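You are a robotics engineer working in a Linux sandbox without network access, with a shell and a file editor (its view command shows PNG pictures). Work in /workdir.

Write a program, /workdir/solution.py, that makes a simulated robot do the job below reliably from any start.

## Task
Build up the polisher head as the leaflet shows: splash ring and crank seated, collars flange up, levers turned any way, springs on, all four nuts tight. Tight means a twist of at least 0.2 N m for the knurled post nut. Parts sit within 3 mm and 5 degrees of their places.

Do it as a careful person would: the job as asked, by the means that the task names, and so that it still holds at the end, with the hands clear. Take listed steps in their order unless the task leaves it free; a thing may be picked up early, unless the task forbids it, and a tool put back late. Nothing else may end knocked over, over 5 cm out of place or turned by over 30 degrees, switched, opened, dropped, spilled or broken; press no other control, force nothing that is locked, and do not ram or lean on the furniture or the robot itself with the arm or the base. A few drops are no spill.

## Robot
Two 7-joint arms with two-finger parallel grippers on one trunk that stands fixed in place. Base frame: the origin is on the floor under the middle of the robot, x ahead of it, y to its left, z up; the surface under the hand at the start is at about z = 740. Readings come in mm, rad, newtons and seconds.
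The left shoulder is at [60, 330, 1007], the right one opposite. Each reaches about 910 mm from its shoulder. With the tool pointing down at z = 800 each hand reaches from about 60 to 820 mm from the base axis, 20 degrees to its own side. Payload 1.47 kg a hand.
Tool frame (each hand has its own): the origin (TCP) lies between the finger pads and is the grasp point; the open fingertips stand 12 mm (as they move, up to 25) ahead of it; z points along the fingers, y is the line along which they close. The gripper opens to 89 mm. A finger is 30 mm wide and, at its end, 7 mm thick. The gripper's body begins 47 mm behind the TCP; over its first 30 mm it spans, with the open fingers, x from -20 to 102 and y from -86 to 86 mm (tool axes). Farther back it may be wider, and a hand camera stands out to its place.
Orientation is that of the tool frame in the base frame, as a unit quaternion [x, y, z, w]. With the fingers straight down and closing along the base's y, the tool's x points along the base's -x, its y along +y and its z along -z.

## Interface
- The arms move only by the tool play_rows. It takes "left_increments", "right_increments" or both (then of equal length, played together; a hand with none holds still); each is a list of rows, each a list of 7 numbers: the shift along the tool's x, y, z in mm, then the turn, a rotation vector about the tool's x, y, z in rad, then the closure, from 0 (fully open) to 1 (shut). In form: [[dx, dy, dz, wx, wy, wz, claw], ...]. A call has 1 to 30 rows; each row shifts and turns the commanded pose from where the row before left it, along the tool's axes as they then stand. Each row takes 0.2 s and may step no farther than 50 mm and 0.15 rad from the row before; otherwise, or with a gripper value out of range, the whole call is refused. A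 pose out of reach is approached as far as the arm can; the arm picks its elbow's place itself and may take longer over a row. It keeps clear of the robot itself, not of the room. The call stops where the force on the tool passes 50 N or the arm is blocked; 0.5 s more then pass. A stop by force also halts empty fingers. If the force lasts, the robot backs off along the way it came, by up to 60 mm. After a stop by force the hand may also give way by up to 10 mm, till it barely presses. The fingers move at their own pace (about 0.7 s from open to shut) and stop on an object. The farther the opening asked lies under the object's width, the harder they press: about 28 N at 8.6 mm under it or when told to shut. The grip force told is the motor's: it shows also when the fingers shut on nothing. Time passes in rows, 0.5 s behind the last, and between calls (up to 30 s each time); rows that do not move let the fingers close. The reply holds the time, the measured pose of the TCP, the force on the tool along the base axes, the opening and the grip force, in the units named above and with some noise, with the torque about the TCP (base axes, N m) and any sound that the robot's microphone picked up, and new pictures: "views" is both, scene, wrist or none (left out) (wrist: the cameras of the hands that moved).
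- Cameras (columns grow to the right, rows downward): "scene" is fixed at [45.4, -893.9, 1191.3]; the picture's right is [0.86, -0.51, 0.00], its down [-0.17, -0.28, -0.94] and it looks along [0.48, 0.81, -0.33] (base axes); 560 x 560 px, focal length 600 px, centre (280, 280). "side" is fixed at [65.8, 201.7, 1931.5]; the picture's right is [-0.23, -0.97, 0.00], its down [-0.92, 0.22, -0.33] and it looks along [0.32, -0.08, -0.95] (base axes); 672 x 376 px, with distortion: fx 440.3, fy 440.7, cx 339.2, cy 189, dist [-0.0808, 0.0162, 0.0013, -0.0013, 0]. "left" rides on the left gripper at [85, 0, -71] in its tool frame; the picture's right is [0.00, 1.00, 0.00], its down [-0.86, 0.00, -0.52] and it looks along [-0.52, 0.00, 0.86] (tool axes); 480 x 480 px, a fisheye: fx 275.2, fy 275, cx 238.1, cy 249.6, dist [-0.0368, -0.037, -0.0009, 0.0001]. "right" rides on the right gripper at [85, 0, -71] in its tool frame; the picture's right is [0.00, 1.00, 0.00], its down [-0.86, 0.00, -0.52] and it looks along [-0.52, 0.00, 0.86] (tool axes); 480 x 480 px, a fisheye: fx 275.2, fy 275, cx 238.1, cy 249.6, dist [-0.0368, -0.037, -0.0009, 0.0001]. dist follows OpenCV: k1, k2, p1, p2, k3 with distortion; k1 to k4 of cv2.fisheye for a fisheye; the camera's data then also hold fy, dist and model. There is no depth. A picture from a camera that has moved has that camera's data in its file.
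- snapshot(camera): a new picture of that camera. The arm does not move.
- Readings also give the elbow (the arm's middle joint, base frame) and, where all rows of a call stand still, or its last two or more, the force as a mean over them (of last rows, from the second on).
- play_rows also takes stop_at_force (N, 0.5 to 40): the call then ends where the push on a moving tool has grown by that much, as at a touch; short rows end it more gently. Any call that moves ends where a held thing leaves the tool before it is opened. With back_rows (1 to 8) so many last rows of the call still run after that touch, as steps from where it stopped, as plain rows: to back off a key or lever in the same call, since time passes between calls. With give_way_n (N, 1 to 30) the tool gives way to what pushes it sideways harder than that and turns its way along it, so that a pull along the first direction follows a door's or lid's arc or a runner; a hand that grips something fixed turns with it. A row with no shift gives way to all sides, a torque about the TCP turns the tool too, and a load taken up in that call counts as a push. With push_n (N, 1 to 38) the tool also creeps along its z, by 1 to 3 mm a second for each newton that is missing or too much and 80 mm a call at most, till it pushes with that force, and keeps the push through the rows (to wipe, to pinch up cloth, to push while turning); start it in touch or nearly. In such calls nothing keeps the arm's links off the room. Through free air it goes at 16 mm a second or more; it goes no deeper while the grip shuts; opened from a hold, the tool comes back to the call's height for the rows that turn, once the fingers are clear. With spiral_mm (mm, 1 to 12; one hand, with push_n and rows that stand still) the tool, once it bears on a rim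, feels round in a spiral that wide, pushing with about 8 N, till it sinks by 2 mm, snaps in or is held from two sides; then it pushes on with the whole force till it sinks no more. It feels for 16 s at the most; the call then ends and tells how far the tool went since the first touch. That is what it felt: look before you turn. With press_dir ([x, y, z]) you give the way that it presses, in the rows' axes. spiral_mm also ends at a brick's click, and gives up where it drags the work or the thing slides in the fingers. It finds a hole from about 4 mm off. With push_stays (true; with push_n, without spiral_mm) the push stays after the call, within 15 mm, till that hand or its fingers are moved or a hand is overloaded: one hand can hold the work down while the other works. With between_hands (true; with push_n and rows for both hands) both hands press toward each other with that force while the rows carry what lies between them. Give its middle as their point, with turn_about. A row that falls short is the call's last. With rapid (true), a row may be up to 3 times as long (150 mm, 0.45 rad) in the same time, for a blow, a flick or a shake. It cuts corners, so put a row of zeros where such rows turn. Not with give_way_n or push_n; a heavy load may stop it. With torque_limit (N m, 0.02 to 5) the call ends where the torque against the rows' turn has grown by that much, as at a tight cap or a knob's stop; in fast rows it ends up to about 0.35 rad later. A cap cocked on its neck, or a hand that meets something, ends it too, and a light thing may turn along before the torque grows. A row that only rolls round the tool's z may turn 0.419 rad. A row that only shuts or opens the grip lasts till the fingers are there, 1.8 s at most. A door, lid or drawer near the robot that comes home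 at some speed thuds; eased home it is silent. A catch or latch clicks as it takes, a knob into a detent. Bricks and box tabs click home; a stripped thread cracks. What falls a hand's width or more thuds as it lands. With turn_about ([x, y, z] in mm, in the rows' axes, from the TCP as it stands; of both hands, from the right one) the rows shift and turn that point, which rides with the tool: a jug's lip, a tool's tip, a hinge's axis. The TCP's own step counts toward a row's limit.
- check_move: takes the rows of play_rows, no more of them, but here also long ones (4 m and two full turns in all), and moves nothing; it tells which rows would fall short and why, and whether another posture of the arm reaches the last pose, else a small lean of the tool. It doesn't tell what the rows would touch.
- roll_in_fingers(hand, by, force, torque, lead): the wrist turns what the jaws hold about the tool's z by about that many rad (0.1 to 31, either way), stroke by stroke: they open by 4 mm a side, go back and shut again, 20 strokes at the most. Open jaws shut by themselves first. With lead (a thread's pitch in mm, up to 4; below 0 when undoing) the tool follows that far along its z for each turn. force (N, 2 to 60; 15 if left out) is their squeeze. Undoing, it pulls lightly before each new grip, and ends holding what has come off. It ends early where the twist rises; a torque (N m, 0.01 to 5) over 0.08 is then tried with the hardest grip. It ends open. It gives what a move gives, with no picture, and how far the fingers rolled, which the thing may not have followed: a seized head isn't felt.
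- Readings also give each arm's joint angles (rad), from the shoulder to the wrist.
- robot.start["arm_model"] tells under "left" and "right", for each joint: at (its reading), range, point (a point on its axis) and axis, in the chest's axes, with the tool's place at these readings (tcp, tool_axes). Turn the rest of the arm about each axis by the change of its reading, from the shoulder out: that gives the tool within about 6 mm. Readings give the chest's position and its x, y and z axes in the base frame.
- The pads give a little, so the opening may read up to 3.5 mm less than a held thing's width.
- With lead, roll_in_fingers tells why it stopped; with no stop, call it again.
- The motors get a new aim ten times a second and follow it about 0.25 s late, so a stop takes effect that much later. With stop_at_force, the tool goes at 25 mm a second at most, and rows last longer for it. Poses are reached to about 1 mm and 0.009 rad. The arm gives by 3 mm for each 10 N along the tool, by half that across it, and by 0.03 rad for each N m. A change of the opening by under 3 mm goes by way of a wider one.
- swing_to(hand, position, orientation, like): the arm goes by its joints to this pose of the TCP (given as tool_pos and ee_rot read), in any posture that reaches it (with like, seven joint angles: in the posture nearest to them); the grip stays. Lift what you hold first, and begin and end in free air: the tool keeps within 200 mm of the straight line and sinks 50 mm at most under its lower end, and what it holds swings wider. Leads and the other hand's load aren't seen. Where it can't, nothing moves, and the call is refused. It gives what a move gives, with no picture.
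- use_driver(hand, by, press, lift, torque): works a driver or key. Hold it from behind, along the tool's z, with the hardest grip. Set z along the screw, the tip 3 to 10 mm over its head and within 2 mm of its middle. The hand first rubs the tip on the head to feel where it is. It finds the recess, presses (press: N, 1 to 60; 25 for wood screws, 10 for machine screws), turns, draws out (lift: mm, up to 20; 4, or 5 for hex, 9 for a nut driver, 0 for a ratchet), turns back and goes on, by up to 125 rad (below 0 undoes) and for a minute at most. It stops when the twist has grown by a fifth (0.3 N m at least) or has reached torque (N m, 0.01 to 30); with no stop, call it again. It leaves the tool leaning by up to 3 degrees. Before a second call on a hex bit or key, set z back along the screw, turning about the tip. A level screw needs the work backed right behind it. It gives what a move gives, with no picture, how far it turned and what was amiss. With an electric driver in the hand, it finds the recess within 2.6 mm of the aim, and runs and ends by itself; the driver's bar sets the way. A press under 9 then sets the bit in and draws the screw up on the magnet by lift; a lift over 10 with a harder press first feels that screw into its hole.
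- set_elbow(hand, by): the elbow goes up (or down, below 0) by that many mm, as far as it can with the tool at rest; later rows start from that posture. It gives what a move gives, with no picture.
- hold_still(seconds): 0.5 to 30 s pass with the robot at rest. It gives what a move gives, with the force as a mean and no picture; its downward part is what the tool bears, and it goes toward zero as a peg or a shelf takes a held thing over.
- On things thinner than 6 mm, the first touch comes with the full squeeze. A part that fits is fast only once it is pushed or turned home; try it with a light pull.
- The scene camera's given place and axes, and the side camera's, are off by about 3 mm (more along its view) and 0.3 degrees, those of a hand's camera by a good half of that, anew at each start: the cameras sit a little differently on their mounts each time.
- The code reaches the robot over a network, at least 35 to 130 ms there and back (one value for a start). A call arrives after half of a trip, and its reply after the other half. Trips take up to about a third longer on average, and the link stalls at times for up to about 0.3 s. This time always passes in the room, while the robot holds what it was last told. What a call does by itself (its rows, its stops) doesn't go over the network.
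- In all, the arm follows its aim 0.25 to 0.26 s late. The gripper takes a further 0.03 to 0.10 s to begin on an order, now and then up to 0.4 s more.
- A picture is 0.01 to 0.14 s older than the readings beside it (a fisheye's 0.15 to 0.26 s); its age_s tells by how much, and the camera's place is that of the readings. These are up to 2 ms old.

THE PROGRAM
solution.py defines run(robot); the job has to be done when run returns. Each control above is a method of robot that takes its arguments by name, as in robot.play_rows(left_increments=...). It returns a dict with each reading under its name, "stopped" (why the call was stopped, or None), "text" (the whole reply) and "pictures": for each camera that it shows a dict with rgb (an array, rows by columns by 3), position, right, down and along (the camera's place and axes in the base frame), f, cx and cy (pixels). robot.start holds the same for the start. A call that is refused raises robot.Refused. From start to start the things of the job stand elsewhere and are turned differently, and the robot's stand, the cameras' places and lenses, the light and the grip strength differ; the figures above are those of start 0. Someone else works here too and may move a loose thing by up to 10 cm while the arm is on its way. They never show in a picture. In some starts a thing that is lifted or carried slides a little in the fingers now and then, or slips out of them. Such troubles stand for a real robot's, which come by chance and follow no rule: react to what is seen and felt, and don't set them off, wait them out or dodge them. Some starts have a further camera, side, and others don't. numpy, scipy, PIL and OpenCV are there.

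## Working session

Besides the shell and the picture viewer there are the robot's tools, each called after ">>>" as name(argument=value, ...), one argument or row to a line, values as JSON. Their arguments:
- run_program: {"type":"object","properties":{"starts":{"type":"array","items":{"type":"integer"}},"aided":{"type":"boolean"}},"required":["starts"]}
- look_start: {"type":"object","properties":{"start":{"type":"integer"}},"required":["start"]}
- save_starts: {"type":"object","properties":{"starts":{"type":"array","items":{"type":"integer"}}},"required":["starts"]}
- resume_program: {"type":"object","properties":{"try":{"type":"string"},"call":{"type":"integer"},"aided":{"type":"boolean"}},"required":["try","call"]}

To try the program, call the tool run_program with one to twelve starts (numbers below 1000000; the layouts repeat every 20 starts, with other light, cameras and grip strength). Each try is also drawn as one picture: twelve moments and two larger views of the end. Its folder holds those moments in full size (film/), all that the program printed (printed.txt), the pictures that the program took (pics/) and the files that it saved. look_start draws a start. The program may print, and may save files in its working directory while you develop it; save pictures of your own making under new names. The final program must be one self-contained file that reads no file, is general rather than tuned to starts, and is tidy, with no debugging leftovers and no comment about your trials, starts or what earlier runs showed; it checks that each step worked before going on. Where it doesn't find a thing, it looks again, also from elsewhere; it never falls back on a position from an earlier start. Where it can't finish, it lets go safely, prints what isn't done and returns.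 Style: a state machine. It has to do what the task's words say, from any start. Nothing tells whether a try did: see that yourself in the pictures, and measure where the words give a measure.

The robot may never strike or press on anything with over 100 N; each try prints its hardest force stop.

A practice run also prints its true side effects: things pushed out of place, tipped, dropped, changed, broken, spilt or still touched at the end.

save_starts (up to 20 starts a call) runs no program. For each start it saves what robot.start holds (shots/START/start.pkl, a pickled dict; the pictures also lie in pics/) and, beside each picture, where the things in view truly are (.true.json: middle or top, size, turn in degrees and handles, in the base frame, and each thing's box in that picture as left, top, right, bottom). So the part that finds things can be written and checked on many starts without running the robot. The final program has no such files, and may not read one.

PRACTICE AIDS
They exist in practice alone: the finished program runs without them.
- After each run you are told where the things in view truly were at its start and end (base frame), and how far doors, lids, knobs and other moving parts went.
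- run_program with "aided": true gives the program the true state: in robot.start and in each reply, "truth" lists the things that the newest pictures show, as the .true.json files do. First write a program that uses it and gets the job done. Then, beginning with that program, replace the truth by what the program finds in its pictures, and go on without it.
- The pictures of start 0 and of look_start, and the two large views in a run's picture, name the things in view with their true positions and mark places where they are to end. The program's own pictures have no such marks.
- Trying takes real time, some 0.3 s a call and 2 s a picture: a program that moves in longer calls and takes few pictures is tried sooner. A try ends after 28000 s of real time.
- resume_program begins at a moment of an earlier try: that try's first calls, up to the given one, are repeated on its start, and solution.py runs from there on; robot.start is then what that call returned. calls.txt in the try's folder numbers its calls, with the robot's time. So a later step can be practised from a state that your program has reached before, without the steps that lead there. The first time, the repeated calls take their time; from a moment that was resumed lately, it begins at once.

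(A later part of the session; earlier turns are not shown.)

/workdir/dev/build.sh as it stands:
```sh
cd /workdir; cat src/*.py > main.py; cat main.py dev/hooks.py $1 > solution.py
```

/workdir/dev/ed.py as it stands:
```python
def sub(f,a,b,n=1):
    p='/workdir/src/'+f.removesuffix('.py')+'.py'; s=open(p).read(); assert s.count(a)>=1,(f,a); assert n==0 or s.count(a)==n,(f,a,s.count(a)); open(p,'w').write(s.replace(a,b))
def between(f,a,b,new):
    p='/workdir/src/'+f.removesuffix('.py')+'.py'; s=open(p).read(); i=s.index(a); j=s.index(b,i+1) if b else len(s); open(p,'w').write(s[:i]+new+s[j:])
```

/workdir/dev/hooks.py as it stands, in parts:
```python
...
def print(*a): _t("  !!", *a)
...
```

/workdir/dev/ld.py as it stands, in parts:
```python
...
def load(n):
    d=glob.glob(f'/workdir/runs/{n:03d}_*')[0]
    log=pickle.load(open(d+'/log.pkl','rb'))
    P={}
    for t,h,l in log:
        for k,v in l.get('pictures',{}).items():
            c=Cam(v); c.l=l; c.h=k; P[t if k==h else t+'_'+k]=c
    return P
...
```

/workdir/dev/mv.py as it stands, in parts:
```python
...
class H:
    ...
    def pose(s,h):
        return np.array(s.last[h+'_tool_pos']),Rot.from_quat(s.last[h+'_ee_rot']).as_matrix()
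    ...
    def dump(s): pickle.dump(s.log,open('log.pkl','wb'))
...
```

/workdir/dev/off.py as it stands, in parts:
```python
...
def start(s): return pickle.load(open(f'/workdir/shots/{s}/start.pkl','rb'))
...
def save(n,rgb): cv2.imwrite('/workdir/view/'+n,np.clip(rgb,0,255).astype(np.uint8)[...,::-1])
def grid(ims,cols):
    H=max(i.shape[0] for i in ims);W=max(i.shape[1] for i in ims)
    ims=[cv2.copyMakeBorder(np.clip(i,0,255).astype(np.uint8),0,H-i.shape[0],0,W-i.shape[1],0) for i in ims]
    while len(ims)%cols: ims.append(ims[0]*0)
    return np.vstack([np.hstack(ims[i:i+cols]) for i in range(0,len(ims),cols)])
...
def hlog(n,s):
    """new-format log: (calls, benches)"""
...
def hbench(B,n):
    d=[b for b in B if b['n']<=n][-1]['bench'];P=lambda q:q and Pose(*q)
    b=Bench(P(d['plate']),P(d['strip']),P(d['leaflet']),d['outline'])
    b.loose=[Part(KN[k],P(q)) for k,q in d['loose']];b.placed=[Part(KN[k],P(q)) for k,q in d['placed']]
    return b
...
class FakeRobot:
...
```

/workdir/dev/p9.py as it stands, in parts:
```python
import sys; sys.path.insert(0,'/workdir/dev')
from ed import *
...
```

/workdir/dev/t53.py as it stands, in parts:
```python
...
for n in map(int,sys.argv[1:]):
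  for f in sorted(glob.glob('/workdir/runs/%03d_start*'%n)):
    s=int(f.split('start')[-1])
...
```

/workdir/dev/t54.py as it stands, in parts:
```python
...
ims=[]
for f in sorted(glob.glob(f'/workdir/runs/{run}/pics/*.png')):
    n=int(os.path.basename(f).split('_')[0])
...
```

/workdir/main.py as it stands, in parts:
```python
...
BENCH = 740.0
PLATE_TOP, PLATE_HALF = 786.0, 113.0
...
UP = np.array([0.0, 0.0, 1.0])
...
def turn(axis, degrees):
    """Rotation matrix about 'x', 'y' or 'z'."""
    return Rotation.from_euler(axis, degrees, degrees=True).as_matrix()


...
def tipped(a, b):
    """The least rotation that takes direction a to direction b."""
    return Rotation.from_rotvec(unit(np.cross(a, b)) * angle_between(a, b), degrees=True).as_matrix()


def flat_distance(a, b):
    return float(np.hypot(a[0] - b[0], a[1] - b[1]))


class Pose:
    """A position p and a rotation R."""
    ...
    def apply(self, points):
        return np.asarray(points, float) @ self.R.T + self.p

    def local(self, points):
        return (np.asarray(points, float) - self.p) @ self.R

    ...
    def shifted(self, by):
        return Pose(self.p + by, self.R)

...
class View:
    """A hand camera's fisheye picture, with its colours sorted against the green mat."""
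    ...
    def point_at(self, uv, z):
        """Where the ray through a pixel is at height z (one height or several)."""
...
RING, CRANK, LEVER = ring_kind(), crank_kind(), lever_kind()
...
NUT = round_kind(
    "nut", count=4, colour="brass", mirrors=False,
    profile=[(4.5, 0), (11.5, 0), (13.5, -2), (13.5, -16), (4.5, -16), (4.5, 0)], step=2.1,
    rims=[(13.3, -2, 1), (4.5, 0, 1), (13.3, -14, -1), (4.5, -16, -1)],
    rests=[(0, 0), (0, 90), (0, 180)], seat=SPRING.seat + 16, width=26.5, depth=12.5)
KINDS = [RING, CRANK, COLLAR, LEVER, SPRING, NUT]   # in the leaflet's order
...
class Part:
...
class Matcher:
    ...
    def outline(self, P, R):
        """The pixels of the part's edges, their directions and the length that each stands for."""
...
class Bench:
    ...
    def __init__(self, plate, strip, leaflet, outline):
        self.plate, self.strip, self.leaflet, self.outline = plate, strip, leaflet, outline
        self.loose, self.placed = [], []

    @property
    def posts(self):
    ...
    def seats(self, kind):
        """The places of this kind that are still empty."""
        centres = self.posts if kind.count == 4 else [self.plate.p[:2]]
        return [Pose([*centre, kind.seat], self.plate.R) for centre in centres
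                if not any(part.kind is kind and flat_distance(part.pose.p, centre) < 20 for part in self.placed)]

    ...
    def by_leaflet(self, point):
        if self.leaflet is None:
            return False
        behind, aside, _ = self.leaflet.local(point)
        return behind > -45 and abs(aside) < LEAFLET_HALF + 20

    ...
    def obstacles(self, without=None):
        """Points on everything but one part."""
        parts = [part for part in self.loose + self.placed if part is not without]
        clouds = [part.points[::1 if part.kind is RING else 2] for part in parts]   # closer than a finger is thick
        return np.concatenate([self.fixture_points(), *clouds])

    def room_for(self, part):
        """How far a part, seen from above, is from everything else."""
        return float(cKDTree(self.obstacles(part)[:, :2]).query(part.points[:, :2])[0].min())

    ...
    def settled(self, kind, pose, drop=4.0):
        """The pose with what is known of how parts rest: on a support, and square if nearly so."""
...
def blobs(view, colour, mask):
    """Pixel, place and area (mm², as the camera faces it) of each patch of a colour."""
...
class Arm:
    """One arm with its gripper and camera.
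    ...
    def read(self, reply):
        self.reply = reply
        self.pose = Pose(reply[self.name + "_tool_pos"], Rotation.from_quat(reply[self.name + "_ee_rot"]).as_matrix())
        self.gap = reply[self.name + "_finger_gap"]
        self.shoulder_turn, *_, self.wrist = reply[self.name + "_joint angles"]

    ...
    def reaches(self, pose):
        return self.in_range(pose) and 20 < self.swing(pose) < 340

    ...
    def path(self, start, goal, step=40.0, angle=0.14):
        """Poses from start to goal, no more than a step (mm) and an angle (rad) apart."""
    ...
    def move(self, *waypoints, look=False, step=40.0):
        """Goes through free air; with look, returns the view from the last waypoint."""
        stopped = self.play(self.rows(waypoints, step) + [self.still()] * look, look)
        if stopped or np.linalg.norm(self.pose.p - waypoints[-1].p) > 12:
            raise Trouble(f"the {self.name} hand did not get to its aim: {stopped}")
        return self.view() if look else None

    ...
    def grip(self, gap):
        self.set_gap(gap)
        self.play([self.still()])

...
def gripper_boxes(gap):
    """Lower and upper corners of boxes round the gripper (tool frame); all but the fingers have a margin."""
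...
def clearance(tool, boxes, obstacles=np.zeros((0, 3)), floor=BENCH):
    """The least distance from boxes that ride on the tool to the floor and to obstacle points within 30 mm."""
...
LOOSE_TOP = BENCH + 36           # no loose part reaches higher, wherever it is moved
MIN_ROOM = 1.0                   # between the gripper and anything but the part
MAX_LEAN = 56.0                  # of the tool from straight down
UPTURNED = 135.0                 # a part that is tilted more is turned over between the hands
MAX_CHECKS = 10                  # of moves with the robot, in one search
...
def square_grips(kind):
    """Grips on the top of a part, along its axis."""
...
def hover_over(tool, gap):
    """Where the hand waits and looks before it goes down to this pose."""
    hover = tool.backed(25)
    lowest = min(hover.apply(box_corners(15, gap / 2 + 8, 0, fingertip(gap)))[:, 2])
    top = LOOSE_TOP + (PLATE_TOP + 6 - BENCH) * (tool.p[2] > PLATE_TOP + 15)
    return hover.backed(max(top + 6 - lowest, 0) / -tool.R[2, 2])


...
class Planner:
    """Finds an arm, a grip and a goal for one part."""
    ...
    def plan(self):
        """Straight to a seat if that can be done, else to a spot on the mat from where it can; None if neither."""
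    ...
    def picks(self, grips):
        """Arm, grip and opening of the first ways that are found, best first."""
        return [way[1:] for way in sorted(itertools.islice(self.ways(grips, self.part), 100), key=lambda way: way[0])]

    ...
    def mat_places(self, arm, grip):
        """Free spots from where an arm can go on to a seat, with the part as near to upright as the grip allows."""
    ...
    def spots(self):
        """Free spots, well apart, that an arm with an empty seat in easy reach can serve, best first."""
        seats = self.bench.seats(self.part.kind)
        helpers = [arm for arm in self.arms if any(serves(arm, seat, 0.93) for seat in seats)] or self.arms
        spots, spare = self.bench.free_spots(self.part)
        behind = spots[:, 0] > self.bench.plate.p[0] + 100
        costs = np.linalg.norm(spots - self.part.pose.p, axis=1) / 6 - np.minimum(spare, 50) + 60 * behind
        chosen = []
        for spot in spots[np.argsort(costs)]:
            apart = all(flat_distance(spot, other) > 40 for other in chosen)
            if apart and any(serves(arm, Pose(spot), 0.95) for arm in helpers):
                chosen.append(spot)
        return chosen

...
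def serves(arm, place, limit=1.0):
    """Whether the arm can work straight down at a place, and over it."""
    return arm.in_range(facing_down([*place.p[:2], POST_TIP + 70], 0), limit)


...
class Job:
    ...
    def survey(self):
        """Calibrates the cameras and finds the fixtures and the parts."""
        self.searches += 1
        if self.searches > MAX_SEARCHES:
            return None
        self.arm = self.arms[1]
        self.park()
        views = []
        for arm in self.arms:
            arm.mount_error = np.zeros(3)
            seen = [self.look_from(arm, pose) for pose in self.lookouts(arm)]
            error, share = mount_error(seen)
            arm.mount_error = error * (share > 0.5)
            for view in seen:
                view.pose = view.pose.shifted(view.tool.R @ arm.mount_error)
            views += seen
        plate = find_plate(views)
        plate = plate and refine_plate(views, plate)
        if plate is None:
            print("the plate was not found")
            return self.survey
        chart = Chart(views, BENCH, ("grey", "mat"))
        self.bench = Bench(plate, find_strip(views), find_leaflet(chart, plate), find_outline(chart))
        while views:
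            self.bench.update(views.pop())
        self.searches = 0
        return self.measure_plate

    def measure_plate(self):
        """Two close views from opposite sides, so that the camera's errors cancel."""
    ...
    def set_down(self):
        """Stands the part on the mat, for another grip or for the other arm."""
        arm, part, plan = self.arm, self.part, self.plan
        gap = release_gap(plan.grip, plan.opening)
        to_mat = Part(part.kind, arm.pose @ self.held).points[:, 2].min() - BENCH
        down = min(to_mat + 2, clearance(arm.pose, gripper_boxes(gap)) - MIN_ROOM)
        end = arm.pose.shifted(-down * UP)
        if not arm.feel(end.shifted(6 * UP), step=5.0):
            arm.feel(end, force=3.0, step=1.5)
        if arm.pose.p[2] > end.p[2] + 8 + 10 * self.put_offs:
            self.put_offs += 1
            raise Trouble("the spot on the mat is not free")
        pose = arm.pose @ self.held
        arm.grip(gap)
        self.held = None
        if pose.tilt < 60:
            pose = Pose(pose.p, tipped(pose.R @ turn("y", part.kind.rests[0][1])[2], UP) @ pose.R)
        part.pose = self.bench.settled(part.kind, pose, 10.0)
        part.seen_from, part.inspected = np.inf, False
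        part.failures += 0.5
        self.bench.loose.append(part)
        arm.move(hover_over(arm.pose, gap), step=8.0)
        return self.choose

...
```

View /workdir/view/a.png

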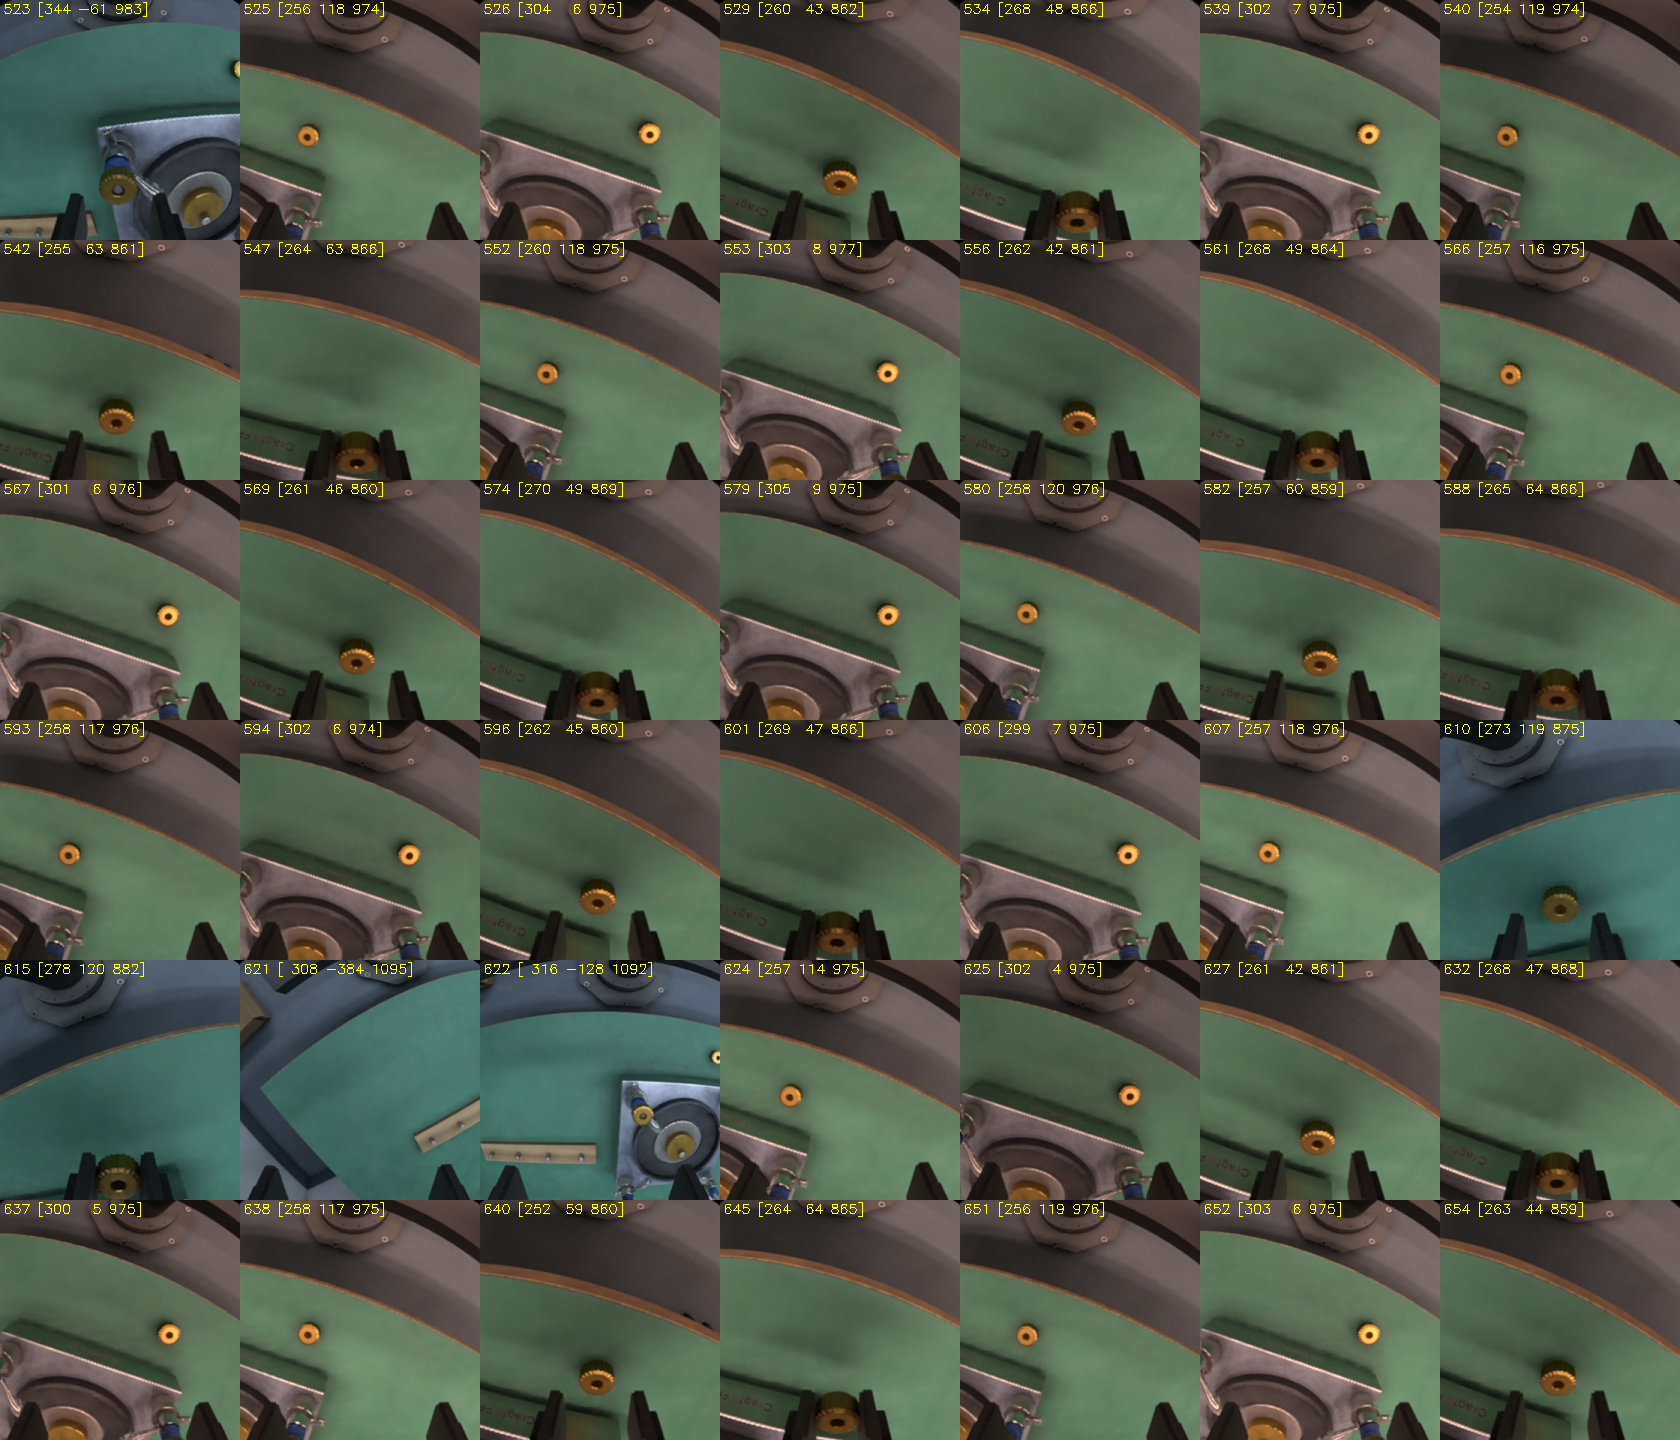

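```bash
cd /workdir
cat > dev/t55.py <<'EOF'
from off import *
import main
R=FakeRobot(start(1)); R.check_move=lambda **k:{'text':''}
arms=[Arm(R,'right'),Arm(R,'left')]
for n in (526,529,539,542,552,607,610):
    f=glob.glob(f'/workdir/runs/033_start221/pics/{n}_*.json')[0]; j=json.load(open(f)); j['rgb']=cv2.imread(f[:-4]+'png')[...,::-1]
    v=View(j,Pose(),89.0); v.__dict__['clear']=v.lit
    b=[x for x in blobs(v,'brass',1.0) if x[1][0]<400]
    print(n,[(v.point_at(x[0],752),round(x[2])) for x in b], v.pose.R[:,2])
C,B=hlog(32,201); b=hbench(B,10**6); print(b.plate.p,b.plate.yaw,[(p.kind.name,p.pose.p,round(p.pose.yaw)) for p in b.placed])
b.loose=[]
b.placed=[p for p in b.placed if p.kind is not NUT]
b.placed+=[Part(NUT,s) for s in b.seats(NUT) if flat_distance(s.p,(428,114))>20]
for xy in ((368,90),(356,90),(352,88),(345,85)):
    p=Part(NUT,Pose([*xy,756])); b.loose=[p]
    P=Planner(b,arms,p,lambda a:None); sq=P.picks(square_grips(NUT)); pl=P.plan()
    print(xy,[(a.name[0],round((p.pose@g.pose).yaw)) for a,g,o in sq],pl and (pl.arm.name,pl.seats,pl.grip.square,pl.goal.p))
EOF
cd dev; python3 t55.py; grep -n -B1 -A1 "MAT" ../runs/032_start201/trace.txt | tail -40 | cut -c1-200
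```

```text
526 [(array([356.76,  93.04, 752.  ]), 569)] [ 0.48  0.2  -0.86]
529 [(array([353.31,  91.89, 752.  ]), 501)] [ 0.6   0.3  -0.74]
539 [(array([356.47,  92.83, 752.  ]), 568)] [ 0.48  0.2  -0.86]
542 [(array([352.75,  92.96, 752.  ]), 504)] [ 0.63  0.2  -0.75]
552 [(array([357.13,  93.92, 752.  ]), 555)] [ 0.48  0.2  -0.86]
607 [(array([354.67,  93.34, 752.  ]), 547)] [ 0.49  0.19 -0.85]
610 [(array([354.69,  93.91, 752.  ]), 550)] [ 0.49 -0.16 -0.85]
[522.76  20.47 786.  ] -0.28432165541424576 [('splash ring', array([522.76,  20.47, 802.  ]), -30), ('crank', array([522.76,  20.47, 807.  ]), 0), ('collar', array([617.22, 114.  , 816.  ]), -15), ('collar', array([429.23, 114.94, 816.  ]), -15), ('collar', array([428.29, -73.06, 816.  ]), -45), ('collar', array([616.29, -73.99, 816.  ]), -30), ('lever', array([616.29, -73.99, 835.  ]), 134), ('lever', array([429.23, 114.94, 835.  ]), -45), ('lever', array([428.29, -73.06, 835.  ]), 45), ('lever', array([617.22, 114.  , 835.  ]), -137), ('spring', array([617.22, 114.  , 853.  ]), 30), ('spring', array([429.23, 114.94, 853.  ]), 14), ('spring', array([616.29, -73.99, 853.  ]), 0), ('spring', array([428.29, -73.06, 853.  ]), -30), ('nut', array([616.29, -73.99, 869.  ]), 30), ('nut', array([429.23, 114.94, 869.  ]), 30), ('nut', array([428.29, -73.06, 869.  ]), 14)]
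(368, 90) [] ('right', False, False, array([358.89,  94.29, 756.  ]))
(356, 90) [('r', 165), ('l', 165), ('l', -120), ('r', 60), ('l', 60)] ('right', True, True, array([429.23, 114.94, 869.  ]))
(352, 88) [('r', 165), ('l', 165), ('l', -165), ('r', -165), ('l', -150), ('r', -150), ('l', -120), ('l', -135), ('r', 150), ('l', -105), ('r', 180), ('r', 60), ('l', 180), ('r', 75), ('l', -30), ('l', 60), ('r', -30), ('l', 75)] ('right', True, True, array([429.23, 114.94, 869.  ]))
(345, 85) [('l', -165), ('l', -150), ('r', 180), ('l', 180), ('l', -135), ('r', 165), ('r', -165), ('r', 150), ('r', -150), ('l', 165), ('l', -120), ('l', -30), ('r', 60), ('l', -105), ('r', -30), ('l', 60), ('r', 75), ('r', 135), ('l', 75), ('l', -45), ('r', -45), ('r', 45), ('l', 45), ('l', -75), ('r', 105), ('r', -75), ('l', 105)] ('left', True, True, array([429.23, 114.94, 869.  ]))
--
273-    177 422s r n8  [484.4, -419.7, 808.0] F [-0.7, -0.4, -0.1] Tz -0.01 g 36.7 j1 -0.0 j7 -0.4 PIC 
274:  plan right MAT [ 451.3 -170.   759.9] tilt 13 open 37.0 square True
275-grasp 422s lever [ 472.8 -423.5  759.9] tilt 13 yaw 20 f0.0
--
557-    390 1004s l n8  [546.2, 62.8, 859.0] F [-0.6, -0.5, 0.0] Tz 0.01 g 33.8 j1 0.5 j7 1.5 PIC 
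558:  plan left MAT [535.6 198.3 758. ] tilt 0 open 34.0 square False
559-  cpu 9.1
--
734-    526 1338s l n24  [398.8, -129.8, 807.8] F [-0.2, -0.2, -1.1] Tz 0.0 g 39.6 j1 0.4 j7 3.1 PIC 
735:  plan left MAT [ 403.1 -158.3  756. ] tilt 0 open 39.5 square False
736-  cpu 11.5
--
793-    566 1437s r n22  [358.4, 96.6, 805.8] F [0.7, 1.2, -0.2] Tz 0.0 g 40.1 j1 0.5 j7 -1.2 PIC 
794:  plan right MAT [358.9  94.3 756. ] tilt 0 open 39.5 square False
795-  cpu 9.4
--
816-    581 1476s r n22  [347.8, 98.6, 808.6] F [-0.2, -0.7, -0.2] Tz -0.03 g 39.6 j1 0.5 j7 -1.2 PIC 
817:  plan right MAT [358.9  94.3 756. ] tilt 0 open 39.5 square False
818-  cpu 3.8
--
839-    596 1515s r n22  [343.1, 102.4, 806.9] F [-0.5, 0.5, 0.0] Tz -0.05 g 39.6 j1 0.5 j7 -1.2 PIC 
840:  plan right MAT [358.9  94.3 756. ] tilt 0 open 39.5 square False
841-  cpu 3.7
--
887-    630 1586s l n15  [403.6, 15.7, 861.0] F [0.1, 0.0, -0.2] Tz -0.02 g 39.6 j1 0.2 j7 2.3 PIC 
888:  plan left MAT [ 449.2 -155.7  761.5] tilt 24 open 39.5 square False
889-  cpu 4.2
--
951-    673 1687s r n12  [455.5, -210.5, 808.2] F [-0.7, 0.7, -0.4] Tz -0.02 g 39.8 j1 -0.2 j7 -2.6 PIC 
952:  plan right MAT [ 424.8 -158.7  752.1] tilt 106 open 39.5 square False
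953-  cpu 6.0
--
1033-    734 1846s r n12  [481.7, -238.6, 808.9] F [-0.6, -0.9, 0.5] Tz 0.03 g 39.9 j1 -0.1 j7 -2.7 PIC 
1034:  plan right MAT [ 438.  -208.2  752.1] tilt 106 open 39.5 square False
1035-  cpu 6.3
--
1054-    747 1876s r n12  [466.7, -237.1, 808.6] F [-0.5, 0.1, 0.4] Tz -0.01 g 39.5 j1 -0.0 j7 -2.7 PIC 
1055:  plan right MAT [ 435.9 -205.7  760.2] tilt 34 open 39.5 square False
1056-  cpu 3.5
```

```bash
cd /workdir; cat dev/t47.py; cp -r src dev/src_033; ls runs | grep -E "^0(26|28)" | tr '\n' ' '; ls -la runs/026_start100/log.pkl
```

```text
from off import *
import time
C,B=hlog(31,188); full=hbench(B,10000)
R=FakeRobot(start(8)); R.check_move=lambda **k:{'text':''}
arms=[Arm(R,'right'),Arm(R,'left')]
def bench_for(kind):
    b=hbench(B,10000); b.loose=[]; b.placed=[p for p in b.placed if KINDS.index(p.kind)<KINDS.index(kind)]
    return b
def sample(b,kind,where,rng):
    tree=cKDTree(b.obstacles())
    while True:
        roll,pitch=kind.rests[0] if rng.random()<0.5 else kind.rests[rng.integers(len(kind.rests))]
        Rm=turn('z',rng.uniform(0,360))@turn('y',pitch)@turn('x',roll)
        low=(kind.skin[0]@Rm[2]).min()
        if where=='side':
            xy=b.plate.apply(turn('z',90*rng.integers(4))@[rng.uniform(113,160),rng.uniform(-113,113),0]); z=BENCH
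        elif where=='leaflet':
            xy=b.leaflet.apply([rng.uniform(-50,0),rng.uniform(-210,210),0]); z=BENCH
        elif where=='strip':
            xy=b.strip.apply([rng.choice([-1,1])*rng.uniform(25,70),rng.uniform(-130,130),0]); z=BENCH
        else:
            l=rng.uniform(-108,108,2); r=np.hypot(*l); xy=b.plate.apply([*l,0]); z=PLATE_TOP+(6 if r<58 else 3 if r<86 else 0)
        mid=Rm@middle_of(kind)
        p=Part(kind,Pose([xy[0]-mid[0],xy[1]-mid[1],z-low],Rm),0,True)
        if where=='plate':
            pts=p.points[p.points[:,2]>z+6]
            if tree.query(pts)[0].min()>2.5: return p
        else:
            l=b.plate.local(p.points); 
            if np.abs(l[:,:2]).max(1).min()<113: continue
            if where=='side':
                if np.abs(l[:,:2]).max(1).min()<113+12: return p
            elif 1.5<b.room_for(p)<12 and (where!='strip' or (np.abs(b.strip.local(p.points)[:,0]).min()>25)): return p
if __name__=='__main__':
  N=int(sys.argv[1])
  for where in sys.argv[2:]:
    out=[]
    for kind in (CRANK,COLLAR,LEVER,SPRING,NUT):
        b=bench_for(kind); rng=np.random.default_rng(1); bad=0; t=time.time()
        for i in range(N):
            p=sample(b,kind,where,rng); b.loose=[p]
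            bad+=Planner(b,arms,p,lambda a:None).plan() is None; b.loose=[]
        out.append('%s %d/%d (%.1fs)'%(kind.name,bad,N,(time.time()-t)/N))
    print(where,*out,sep='  ',flush=True)
026_start100 026_start101 026_start103 026_start106 026_start107 026_start109 026_start110 026_start113 026_start114 026_start115 026_start117 026_start119 028_start122 028_start124 028_start125 028_start127 028_start128 028_start130 028_start131 028_start132 028_start133 028_start135 028_start136 028_start138 -rw-r--r-- 1 agent agent 31523476 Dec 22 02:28 runs/026_start100/log.pkl
```

```bash
cd /workdir; cat > dev/p10.py <<'EOF'
import sys; sys.path.insert(0,'/workdir/dev')
from ed import *
sub('e_bench','''        self.loose, self.placed = [], []
''','''        self.loose, self.placed = [], []
        self.used_spots = []   # where parts have been set down since the last one went on
''')
sub('g_plan','''MIN_ROOM = 1.0                   # between the gripper and anything but the part
''','''MIN_ROOM = 1.0                   # between the gripper and anything but the part
HAND_ROOM = 95.0                 # what the gripper's body needs round its axis to turn freely
''')
sub('g_plan','''        costs = np.linalg.norm(spots - self.part.pose.p, axis=1) / 6 - np.minimum(spare, 50) + 60 * behind
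''','''        tall = self.obstacles[self.obstacles[:, 2] > PLATE_TOP + 10]
        cramped = cKDTree(tall[:, :2]).query(spots[:, :2])[0] < HAND_ROOM
        uses = sum(np.linalg.norm((spots - used)[:, :2], axis=1) < 50 for used in self.bench.used_spots)
        costs = np.linalg.norm(spots - self.part.pose.p, axis=1) / 6 - np.minimum(spare, 50)
        costs += 60 * behind + 80 * cramped + 30 * uses
''')
sub('h_job','''        self.searches = 0
        return self.choose

    def set_down''','''        self.searches, self.bench.used_spots = 0, []
        return self.choose

    def set_down''')
sub('h_job','''        self.bench.loose.append(part)
        arm.move(hover_over(arm.pose, gap), step=8.0)''','''        self.bench.loose.append(part)
        self.bench.used_spots.append(part.pose.p)
        arm.move(hover_over(arm.pose, gap), step=8.0)''')
EOF
python3 dev/p10.py; cat src/*.py > main.py; cat dev/src_033/*.py > /tmp/old033.py
cat > dev/t56.py <<'EOF'
"""chains of re-grips with ideal perception: t56.py MODULEPATH seed N [upright share]"""
import sys,importlib.util,time,glob,pickle
sp=importlib.util.spec_from_file_location('main',sys.argv[1]); M=importlib.util.module_from_spec(sp); sys.modules['main']=M; sp.loader.exec_module(M)
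from off import *
import os
if not os.path.exists('/workdir/dev/benches.pkl'):
    out={}
    for f in sorted(glob.glob('/workdir/runs/02[68]_start*')):
        n,s=int(f.split('/')[-1][:3]),int(f.split('start')[-1])
        if s%20 in out: continue
        C,B=hlog(n,s); out[s%20]=(B[0],B[-1])
    pickle.dump(out,open('/workdir/dev/benches.pkl','wb'))
BB=pickle.load(open('/workdir/dev/benches.pkl','rb'))
def landed(b,kind,pose):
    if pose.tilt<60: pose=Pose(pose.p,tipped(pose.R@turn('y',kind.rests[0][1])[2],UP)@pose.R)
    return b.settled(kind,pose,12.0)
def case(i,up):
    rng=np.random.default_rng(i); L=rng.choice(sorted(BB)); first,last=BB[L]
    kind=KINDS[rng.choice(6,p=[.04,.06,.2,.3,.2,.2])]; k=KINDS.index(kind)
    b=hbench([first],10**6); done=hbench([last],10**6).placed
    mine=[p for p in done if p.kind is kind]; rng.shuffle(mine)
    b.placed=[p for p in done if KINDS.index(p.kind)<k]+mine[:rng.integers(len(mine))]
    b.loose=[p for p in b.loose if KINDS.index(p.kind)>k]
    R=FakeRobot(start(int(L))); R.check_move=lambda **k:{'text':''}
    arms=[Arm(R,'right'),Arm(R,'left')]; sides=ConvexHull(b.outline[:,:2]).equations
    while True:
        roll,pitch=kind.rests[0] if rng.random()<up or kind is RING else kind.rests[rng.integers(len(kind.rests))]
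        if kind is LEVER and (roll,pitch)!=(0,13) and abs(roll)<90: continue
        Rm=turn('z',rng.uniform(0,360))@turn('y',pitch)@turn('x',roll)
        xy=b.plate.p[:2]+rng.uniform([-260,-560],[260,560])*(1 if rng.random()<.5 else [.9,.42])
        if (sides[:,:2]@xy+sides[:,2]).max()>-kind.radius-15 or (b.leaflet and b.leaflet.local([*xy,740])[0]>-25 and b.by_leaflet([*xy,740])): continue
        p=Part(kind,Pose([*xy,BENCH-(kind.skin[0]@Rm[2]).min()],Rm),0,True)
        if np.abs(b.plate.local(p.points)[:,:2]).max(1).min()>118 and b.room_for(p)>6 and any(serves(a,p.pose,0.97) for a in arms): break
    b.loose.append(p); return L,b,arms,p,rng
def chain(b,arms,p,rng):
    log=[]
    for step in range(7):
        plan=Planner(b,arms,p,lambda a:None).plan()
        if plan is None: log.append('NOPLAN'); break
        if plan.seats: log.append(plan.arm.name[0]+':seat'); break
        goal=plan.goal
        if plan.taker:
            t=plan.taker; P=Planner(b,arms,p,lambda a:None)
            goal=next((g for g in P.mat_places(t.arm,t.grip) if t.arm.reaches(g@t.grip.pose) and clearance(g@t.grip.pose,gripper_boxes(t.opening),P.obstacles,BENCH-10)>=MIN_ROOM),p.pose)
        p.pose=landed(b,p.kind,goal).shifted([*rng.normal(0,1.5,2),0]); p.failures+=.5
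        if hasattr(b,'used_spots'): b.used_spots.append(p.pose.p)
        log.append('%s:%s%s t%d'%(plan.arm.name[0],'H' if plan.taker else 'sq' if plan.grip.square else 'pi',p.pose.p[:2].round().astype(int),p.pose.tilt))
    else: log.append('LOOP')
    return log
if __name__=='__main__':
    a,N=int(sys.argv[2]),int(sys.argv[3]); up=float(sys.argv[4]); t=time.time(); H={}
    for i in range(a,a+N):
        L,b,arms,p,rng=case(i,up); p0=p.pose; log=chain(b,arms,p,rng); key=log[-1] if 'seat' not in log[-1] else len(log); H[key]=H.get(key,0)+1
        if key in('LOOP','NOPLAN') or key>(2 if p0.tilt<30 else 3): print(i,'L',L,p.kind.name,'plate',b.plate.p[:2].round(),'seats',[b.plate.local(s.p)[:2].round().astype(int).tolist() for s in b.seats(p.kind)],'at',p0.p[:2].round(),'t%d'%p0.tilt,*log,flush=True)
    print(H,'%.0fs'%(time.time()-t))
EOF
cd dev; export OMP_NUM_THREADS=1; python3 t56.py /tmp/old033.py 0 2 1; (timeout 520 python3 t56.py /tmp/old033.py 0 400 1 > /tmp/o1.txt 2>&1 &) ; timeout 520 python3 t56.py ../main.py 0 400 1 > /tmp/n1.txt 2>&1; sleep 5; echo OLD; cut -c1-260 /tmp/o1.txt; echo NEW; cut -c1-260 /tmp/n1.txt
```

```text
{1: 2} 0s
OLD
{1: 373, 2: 27} 282s
NEW
{1: 373, 2: 27} 284s
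```

```bash
cd /workdir/dev; export OMP_NUM_THREADS=1; grep -A1 -B0 "MAT" ../runs/026_start101/trace.txt | grep -v cpu | cut -c1-120 | tail -12
python3 - <<'EOF'
s=open('t56.py').read()
s=s.replace("        if (sides[:,:2]@xy","        if os.environ.get('NEAR'): xy=b.plate.apply(turn('z',90*rng.integers(4))@[rng.uniform(125,175)+kind.radius-12,rng.choice([-1,1])*rng.uniform(40,150),0])[:2]\n        if (sides[:,:2]@xy")
open('t56.py','w').write(s)
EOF
export NEAR=1; (timeout 540 python3 t56.py /tmp/old033.py 1000 150 1 > /tmp/o1.txt 2>&1 &) ; timeout 540 python3 t56.py ../main.py 1000 150 1 > /tmp/n1.txt 2>&1; sleep 15; echo OLD; cut -c1-260 /tmp/o1.txt; echo NEW; cut -c1-260 /tmp/n1.txt
```

```text
  plan left MAT [417.8 215.7 770. ] tilt 0 open 45.0 square True
grasp 220s collar [596.4 476.3 770. ] tilt 0 yaw 0 f0.0
--
  plan right MAT [ 448.  -164.2  759.9] tilt 13 open 37.0 square True
grasp 384s lever [ 472.8 -421.8  759.9] tilt 13 yaw 20 f0.0
--
  plan left MAT [358.9  96.5 756. ] tilt 0 open 39.5 square False
--
  plan left MAT [358.9  96.5 756. ] tilt 0 open 39.5 square False
--
  plan left MAT [358.9 171.  756. ] tilt 0 open 39.5 square False
OLD
1016 L 12 lever plate [422. 120.] seats [[-94, -94], [-94, 94], [94, -94]] at [261. 162.] t13 l:pi[312 343] t12 l:pi[325 357] t12 l:seat
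1031 L 17 nut plate [422.  70.] seats [[-94, -94]] at [558. -13.] t0 NOPLAN
1083 L 10 nut plate [422. -30.] seats [[-94, 94]] at [557.  61.] t0 NOPLAN
1093 L 17 lever plate [422.  70.] seats [[-94, 94]] at [260.  -7.] t13 r:pi[ 307 -286] t12 r:pi[ 311 -283] t12 r:pi[ 309 -284] t12 r:pi[ 313 -287] t12 r:pi[ 313 -285] t12 r:pi[ 311 -287] t12 r:pi[ 311 -284] t12 LOOP
NEW
1016 L 12 lever plate [422. 120.] seats [[-94, -94], [-94, 94], [94, -94]] at [261. 162.] t13 l:pi[312 343] t12 l:pi[335 405] t12 l:seat
1031 L 17 nut plate [422.  70.] seats [[-94, -94]] at [558. -13.] t0 NOPLAN
1083 L 10 nut plate [422. -30.] seats [[-94, 94]] at [557.  61.] t0 NOPLAN
1093 L 17 lever plate [422.  70.] seats [[-94, 94]] at [260.  -7.] t13 r:pi[ 307 -286] t12 r:pi[ 356 -313] t12 r:seat
```

```bash
cd /workdir/dev; export OMP_NUM_THREADS=1; for d in ../runs/02[68]_start*; do echo -n "${d#*start}:$(grep -c ' MAT ' $d/trace.txt)/$(grep ' MAT ' $d/trace.txt | grep -c 'square False') "; done; echo
(timeout 550 python3 t56.py /tmp/old033.py 2000 70 0 > /tmp/o1.txt 2>&1 &) ; timeout 550 python3 t56.py ../main.py 2000 70 0 > /tmp/n1.txt 2>&1; sleep 15; echo OLD; cut -c1-300 /tmp/o1.txt; echo NEW; cut -c1-300 /tmp/n1.txt
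```

```text
100:1/1 101:5/3 103:2/2 106:0/0 107:2/2 109:1/1 110:3/3 113:2/1 114:1/0 115:4/4 117:1/1 119:4/4 122:3/2 124:3/2 125:1/1 127:2/2 128:1/1 130:4/4 131:2/0 132:3/2 133:6/5 135:2/2 136:0/0 138:1/1 
OLD
NEW
{1: 27, 2: 38, 3: 5} 186s
```

```bash
cd /workdir; echo OLD; cut -c1-300 /tmp/o1.txt; echo NEW; cut -c1-300 /tmp/n1.txt; pgrep -fa t56; diff <(cat dev/src_033/*.py) <(cat src/*.py); cmp main.py <(cat src/*.py) && echo main-current; cmp solution.py dev/final/sol_033.py && echo solution-is-033
```

```text
OLD
{1: 27, 2: 38, 3: 5} 202s
NEW
{1: 27, 2: 38, 3: 5} 186s
845a846
>         self.used_spots = []   # where parts have been set down since the last one went on
1330a1332
> HAND_ROOM = 95.0                 # what the gripper's body needs round its axis to turn freely
1608c1610,1614
<         costs = np.linalg.norm(spots - self.part.pose.p, axis=1) / 6 - np.minimum(spare, 50) + 60 * behind
---
>         tall = self.obstacles[self.obstacles[:, 2] > PLATE_TOP + 10]
>         cramped = cKDTree(tall[:, :2]).query(spots[:, :2])[0] < HAND_ROOM
>         uses = sum(np.linalg.norm((spots - used)[:, :2], axis=1) < 50 for used in self.bench.used_spots)
>         costs = np.linalg.norm(spots - self.part.pose.p, axis=1) / 6 - np.minimum(spare, 50)
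>         costs += 60 * behind + 80 * cramped + 30 * uses
2115c2121
<         self.searches = 0
---
>         self.searches, self.bench.used_spots = 0, []
2138a2145
>         self.bench.used_spots.append(part.pose.p)
main-current
solution-is-033
```

```bash
cd /workdir; for r in 028_start133 026_start115 026_start119 028_start130; do echo == $r; grep -A2 " MAT " runs/$r/trace.txt | grep -E "MAT|^grasp" | cut -c1-100 | paste - - | awk '{$1=$1};1' | cut -c1-190; done
cat > dev/t57.py <<'EOF'
"""the picture taken after letting go of each nut, for every start of a run"""
from off import *
import os,re
ims=[]
for d in sorted(glob.glob('/workdir/runs/%03d_start*'%int(sys.argv[1]))):
    s=d.split('start')[-1]; P=[(int(os.path.basename(f).split('_')[0]),f) for f in glob.glob(d+'/pics/*.png')]; P.sort()
    got=[P[i] for i in range(1,len(P)) if P[i][0]-P[i-1][0]>35]
    for n,f in got:
        j=json.load(open(f[:-3]+'json')); j['rgb']=cv2.imread(f)[...,::-1]
        im=cv2.resize(j['rgb'][215:345,173:303],(200,200),interpolation=cv2.INTER_CUBIC)
        v=View(j,Pose(),89.0); p=v.point_at([238,280],869.0)
        cv2.putText(im,'%s %d (%d,%d)'%(s,n,p[0],p[1]),(3,13),0,0.45,(255,255,0),1); ims.append(im)
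    print(s,len(got),end='; ')
save('a.png',grid(ims,8))
EOF
cd dev; python3 t57.py 33
```

```text
== 028_start133
plan left MAT [ 420. 0. 1000.] tilt 90 open 39.6 square False grasp 197s collar [407.7 322.9 740. ] tilt 180 yaw -174 f0.0
plan left MAT [516.8 393.9 756. ] tilt 90 open 39.6 square False grasp 289s collar [623.3 412.1 756.2] tilt 84 yaw -4 f0.0
plan left MAT [507. 390.3 770. ] tilt 0 open 45.0 square False grasp 318s collar [519.7 395.7 756.2] tilt 84 yaw -49 f0.5
plan left MAT [509. 387.8 771.9] tilt 12 open 45.0 square False grasp 364s collar [545.5 389.1 756.2] tilt 84 yaw -24 f0.0
plan right MAT [ 350.1 -236. 759.9] tilt 13 open 37.0 square False grasp 507s lever [ 285.2 -252.3 759.9] tilt 13 yaw -111 f0.0
plan right MAT [ 344.7 -234.9 759.9] tilt 13 open 37.0 square True grasp 560s lever [ 351.2 -236. 759.9] tilt 13 yaw -120 f0.5
== 026_start115
plan right MAT [ 449.8 -544.9 762.4] tilt 34 open 27.5 square False grasp 410s lever [ 467. -491.9 752.5] tilt 88 yaw -25 f0.0
plan right MAT [ 288.9 -343. 758. ] tilt 0 open 34.0 square False grasp 551s spring [ 258.7 -340.8 758. ] tilt 0 yaw 0 f0.0
plan right MAT [ 381.9 -364.4 752.1] tilt 106 open 39.5 square False grasp 1074s nut [ 378.9 -359.1 740. ] tilt 180 yaw 176 f0.5
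plan right MAT [ 379.9 -361.8 760.2] tilt 34 open 39.5 square False grasp 1103s nut [ 380.4 -362.4 753.5] tilt 90 yaw -57 f1.0
== 026_start119
plan left MAT [ 420. 0. 1000.] tilt 90 open 39.6 square False grasp 270s collar [359.2 219.3 740. ] tilt 180 yaw 178 f0.0
plan right MAT [ 419.9 -492.4 759.9] tilt 13 open 27.5 square False grasp 442s lever [ 572.8 -250.2 759.9] tilt 13 yaw -84 f0.0
plan right MAT [310.9 119. 758. ] tilt 0 open 34.0 square False grasp 707s spring [319.3 53.4 758. ] tilt 0 yaw 0 f0.0
plan left MAT [ 458.1 -194. 756. ] tilt 0 open 39.5 square False grasp 933s nut [ 407.4 -175.6 756. ] tilt 0 yaw 0 f0.0
== 028_start130
plan left MAT [510.7 194.9 762.6] tilt 12 open 19.5 square False plan left MAT [532.4 165.9 758.6] tilt 0 open 19.5 square False
grasp 350s lever [ 516. -180.7 759.9] tilt 52 yaw -172 f0.5 plan right MAT [ 398.1 -250.4 763.2] tilt 34 open 27.5 square False
grasp 388s lever [ 416.2 -259.1 751.9] tilt 91 yaw -125 f0.0 plan right MAT [ 388.5 -295.4 758. ] tilt 0 open 34.0 square False
grasp 575s spring [ 513.3 -302.5 758. ] tilt 0 yaw 0 f0.0
220 4; 221 4; 222 4; 223 4; 224 4; 225 4; 226 4; 227 4; 228 4; 229 4; 230 4; 231 4; 
```

View /workdir/view/a.png

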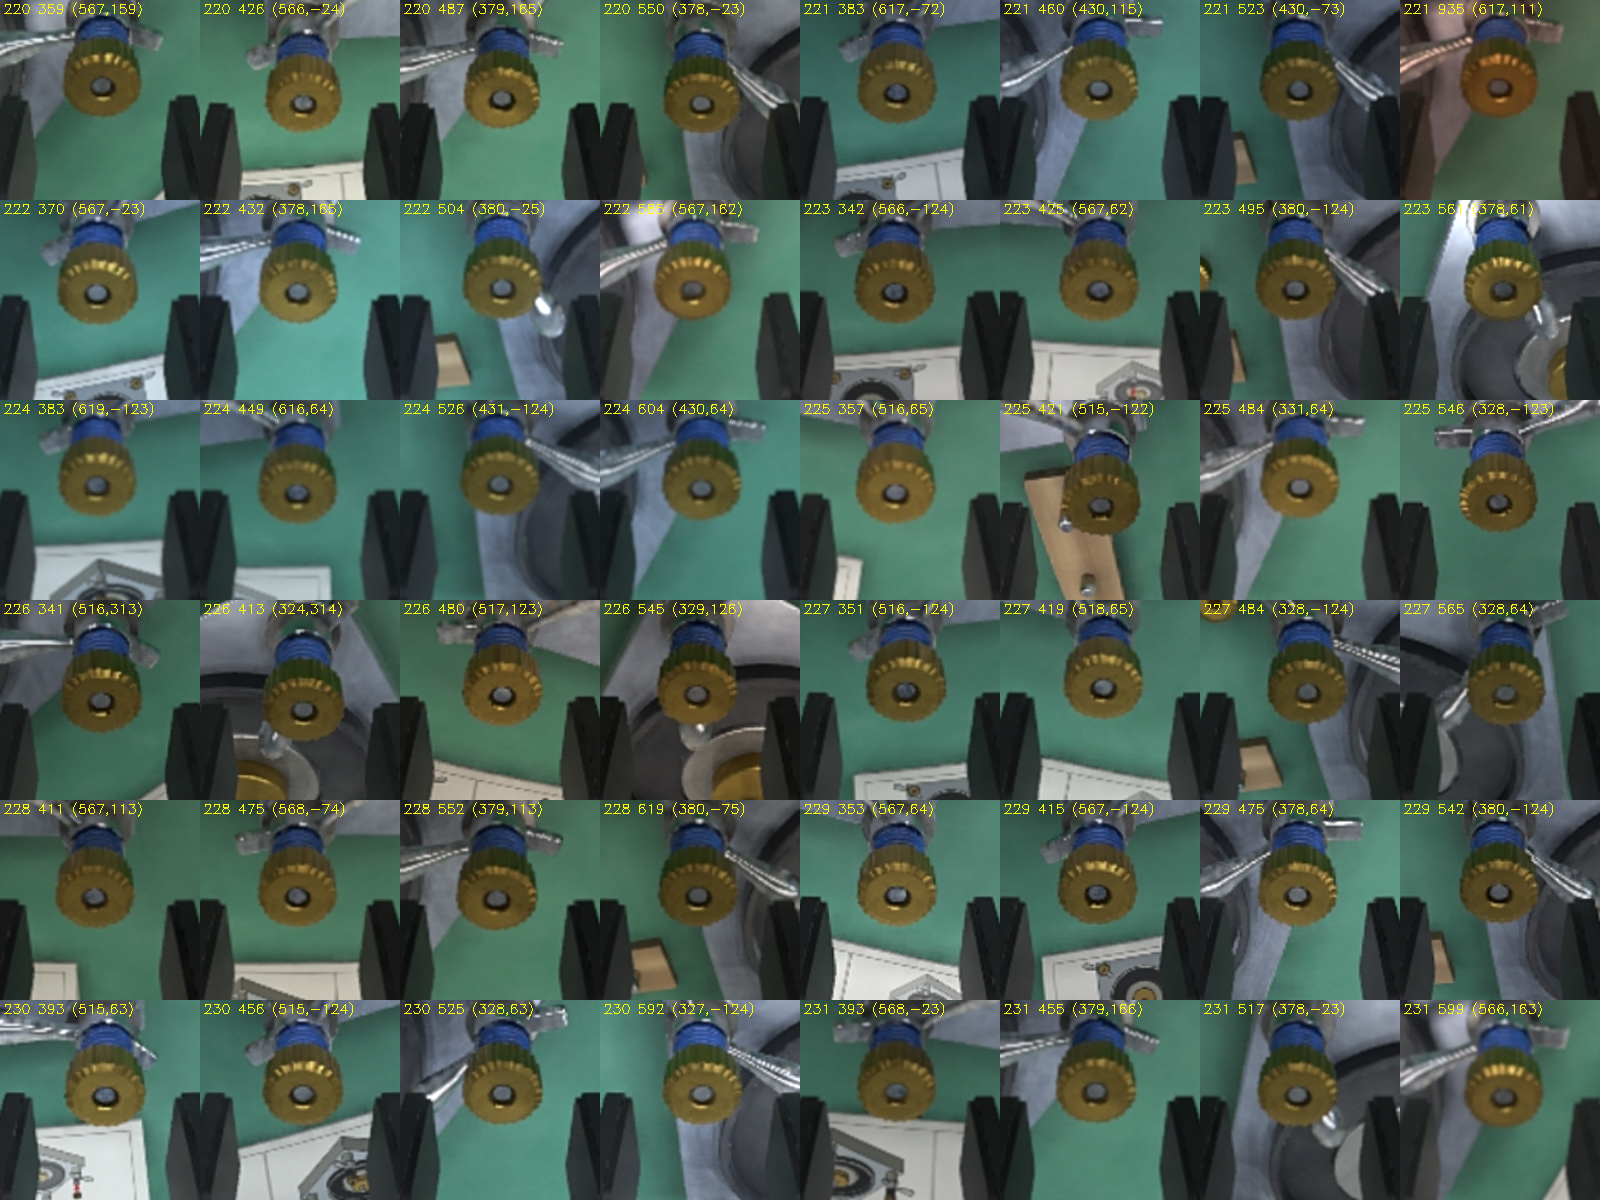

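```bash
cd /workdir; cat > dev/p11.py <<'EOF'
import sys; sys.path.insert(0,'/workdir/dev')
from ed import *
sub('h_job','''        arm.move(hover_over(arm.pose, gap), step=8.0)
        return self.choose''','''        arm.move(hover_over(arm.pose, gap), step=8.0)
        print(f"the {part.kind.name} is set down for another grip")
        return self.choose''')
EOF
python3 dev/p11.py; sh dev/build.sh; python3 dev/lint.py; cp main.py solution.py; cp solution.py dev/final/sol_034.py; grep -c "development hooks" solution.py; python3 -c "import solution; print('imports')"
```

```text
unused local explain mask 942
unused local explain mask 943
2206 lines; 0 over 120 max 120
0
imports
```

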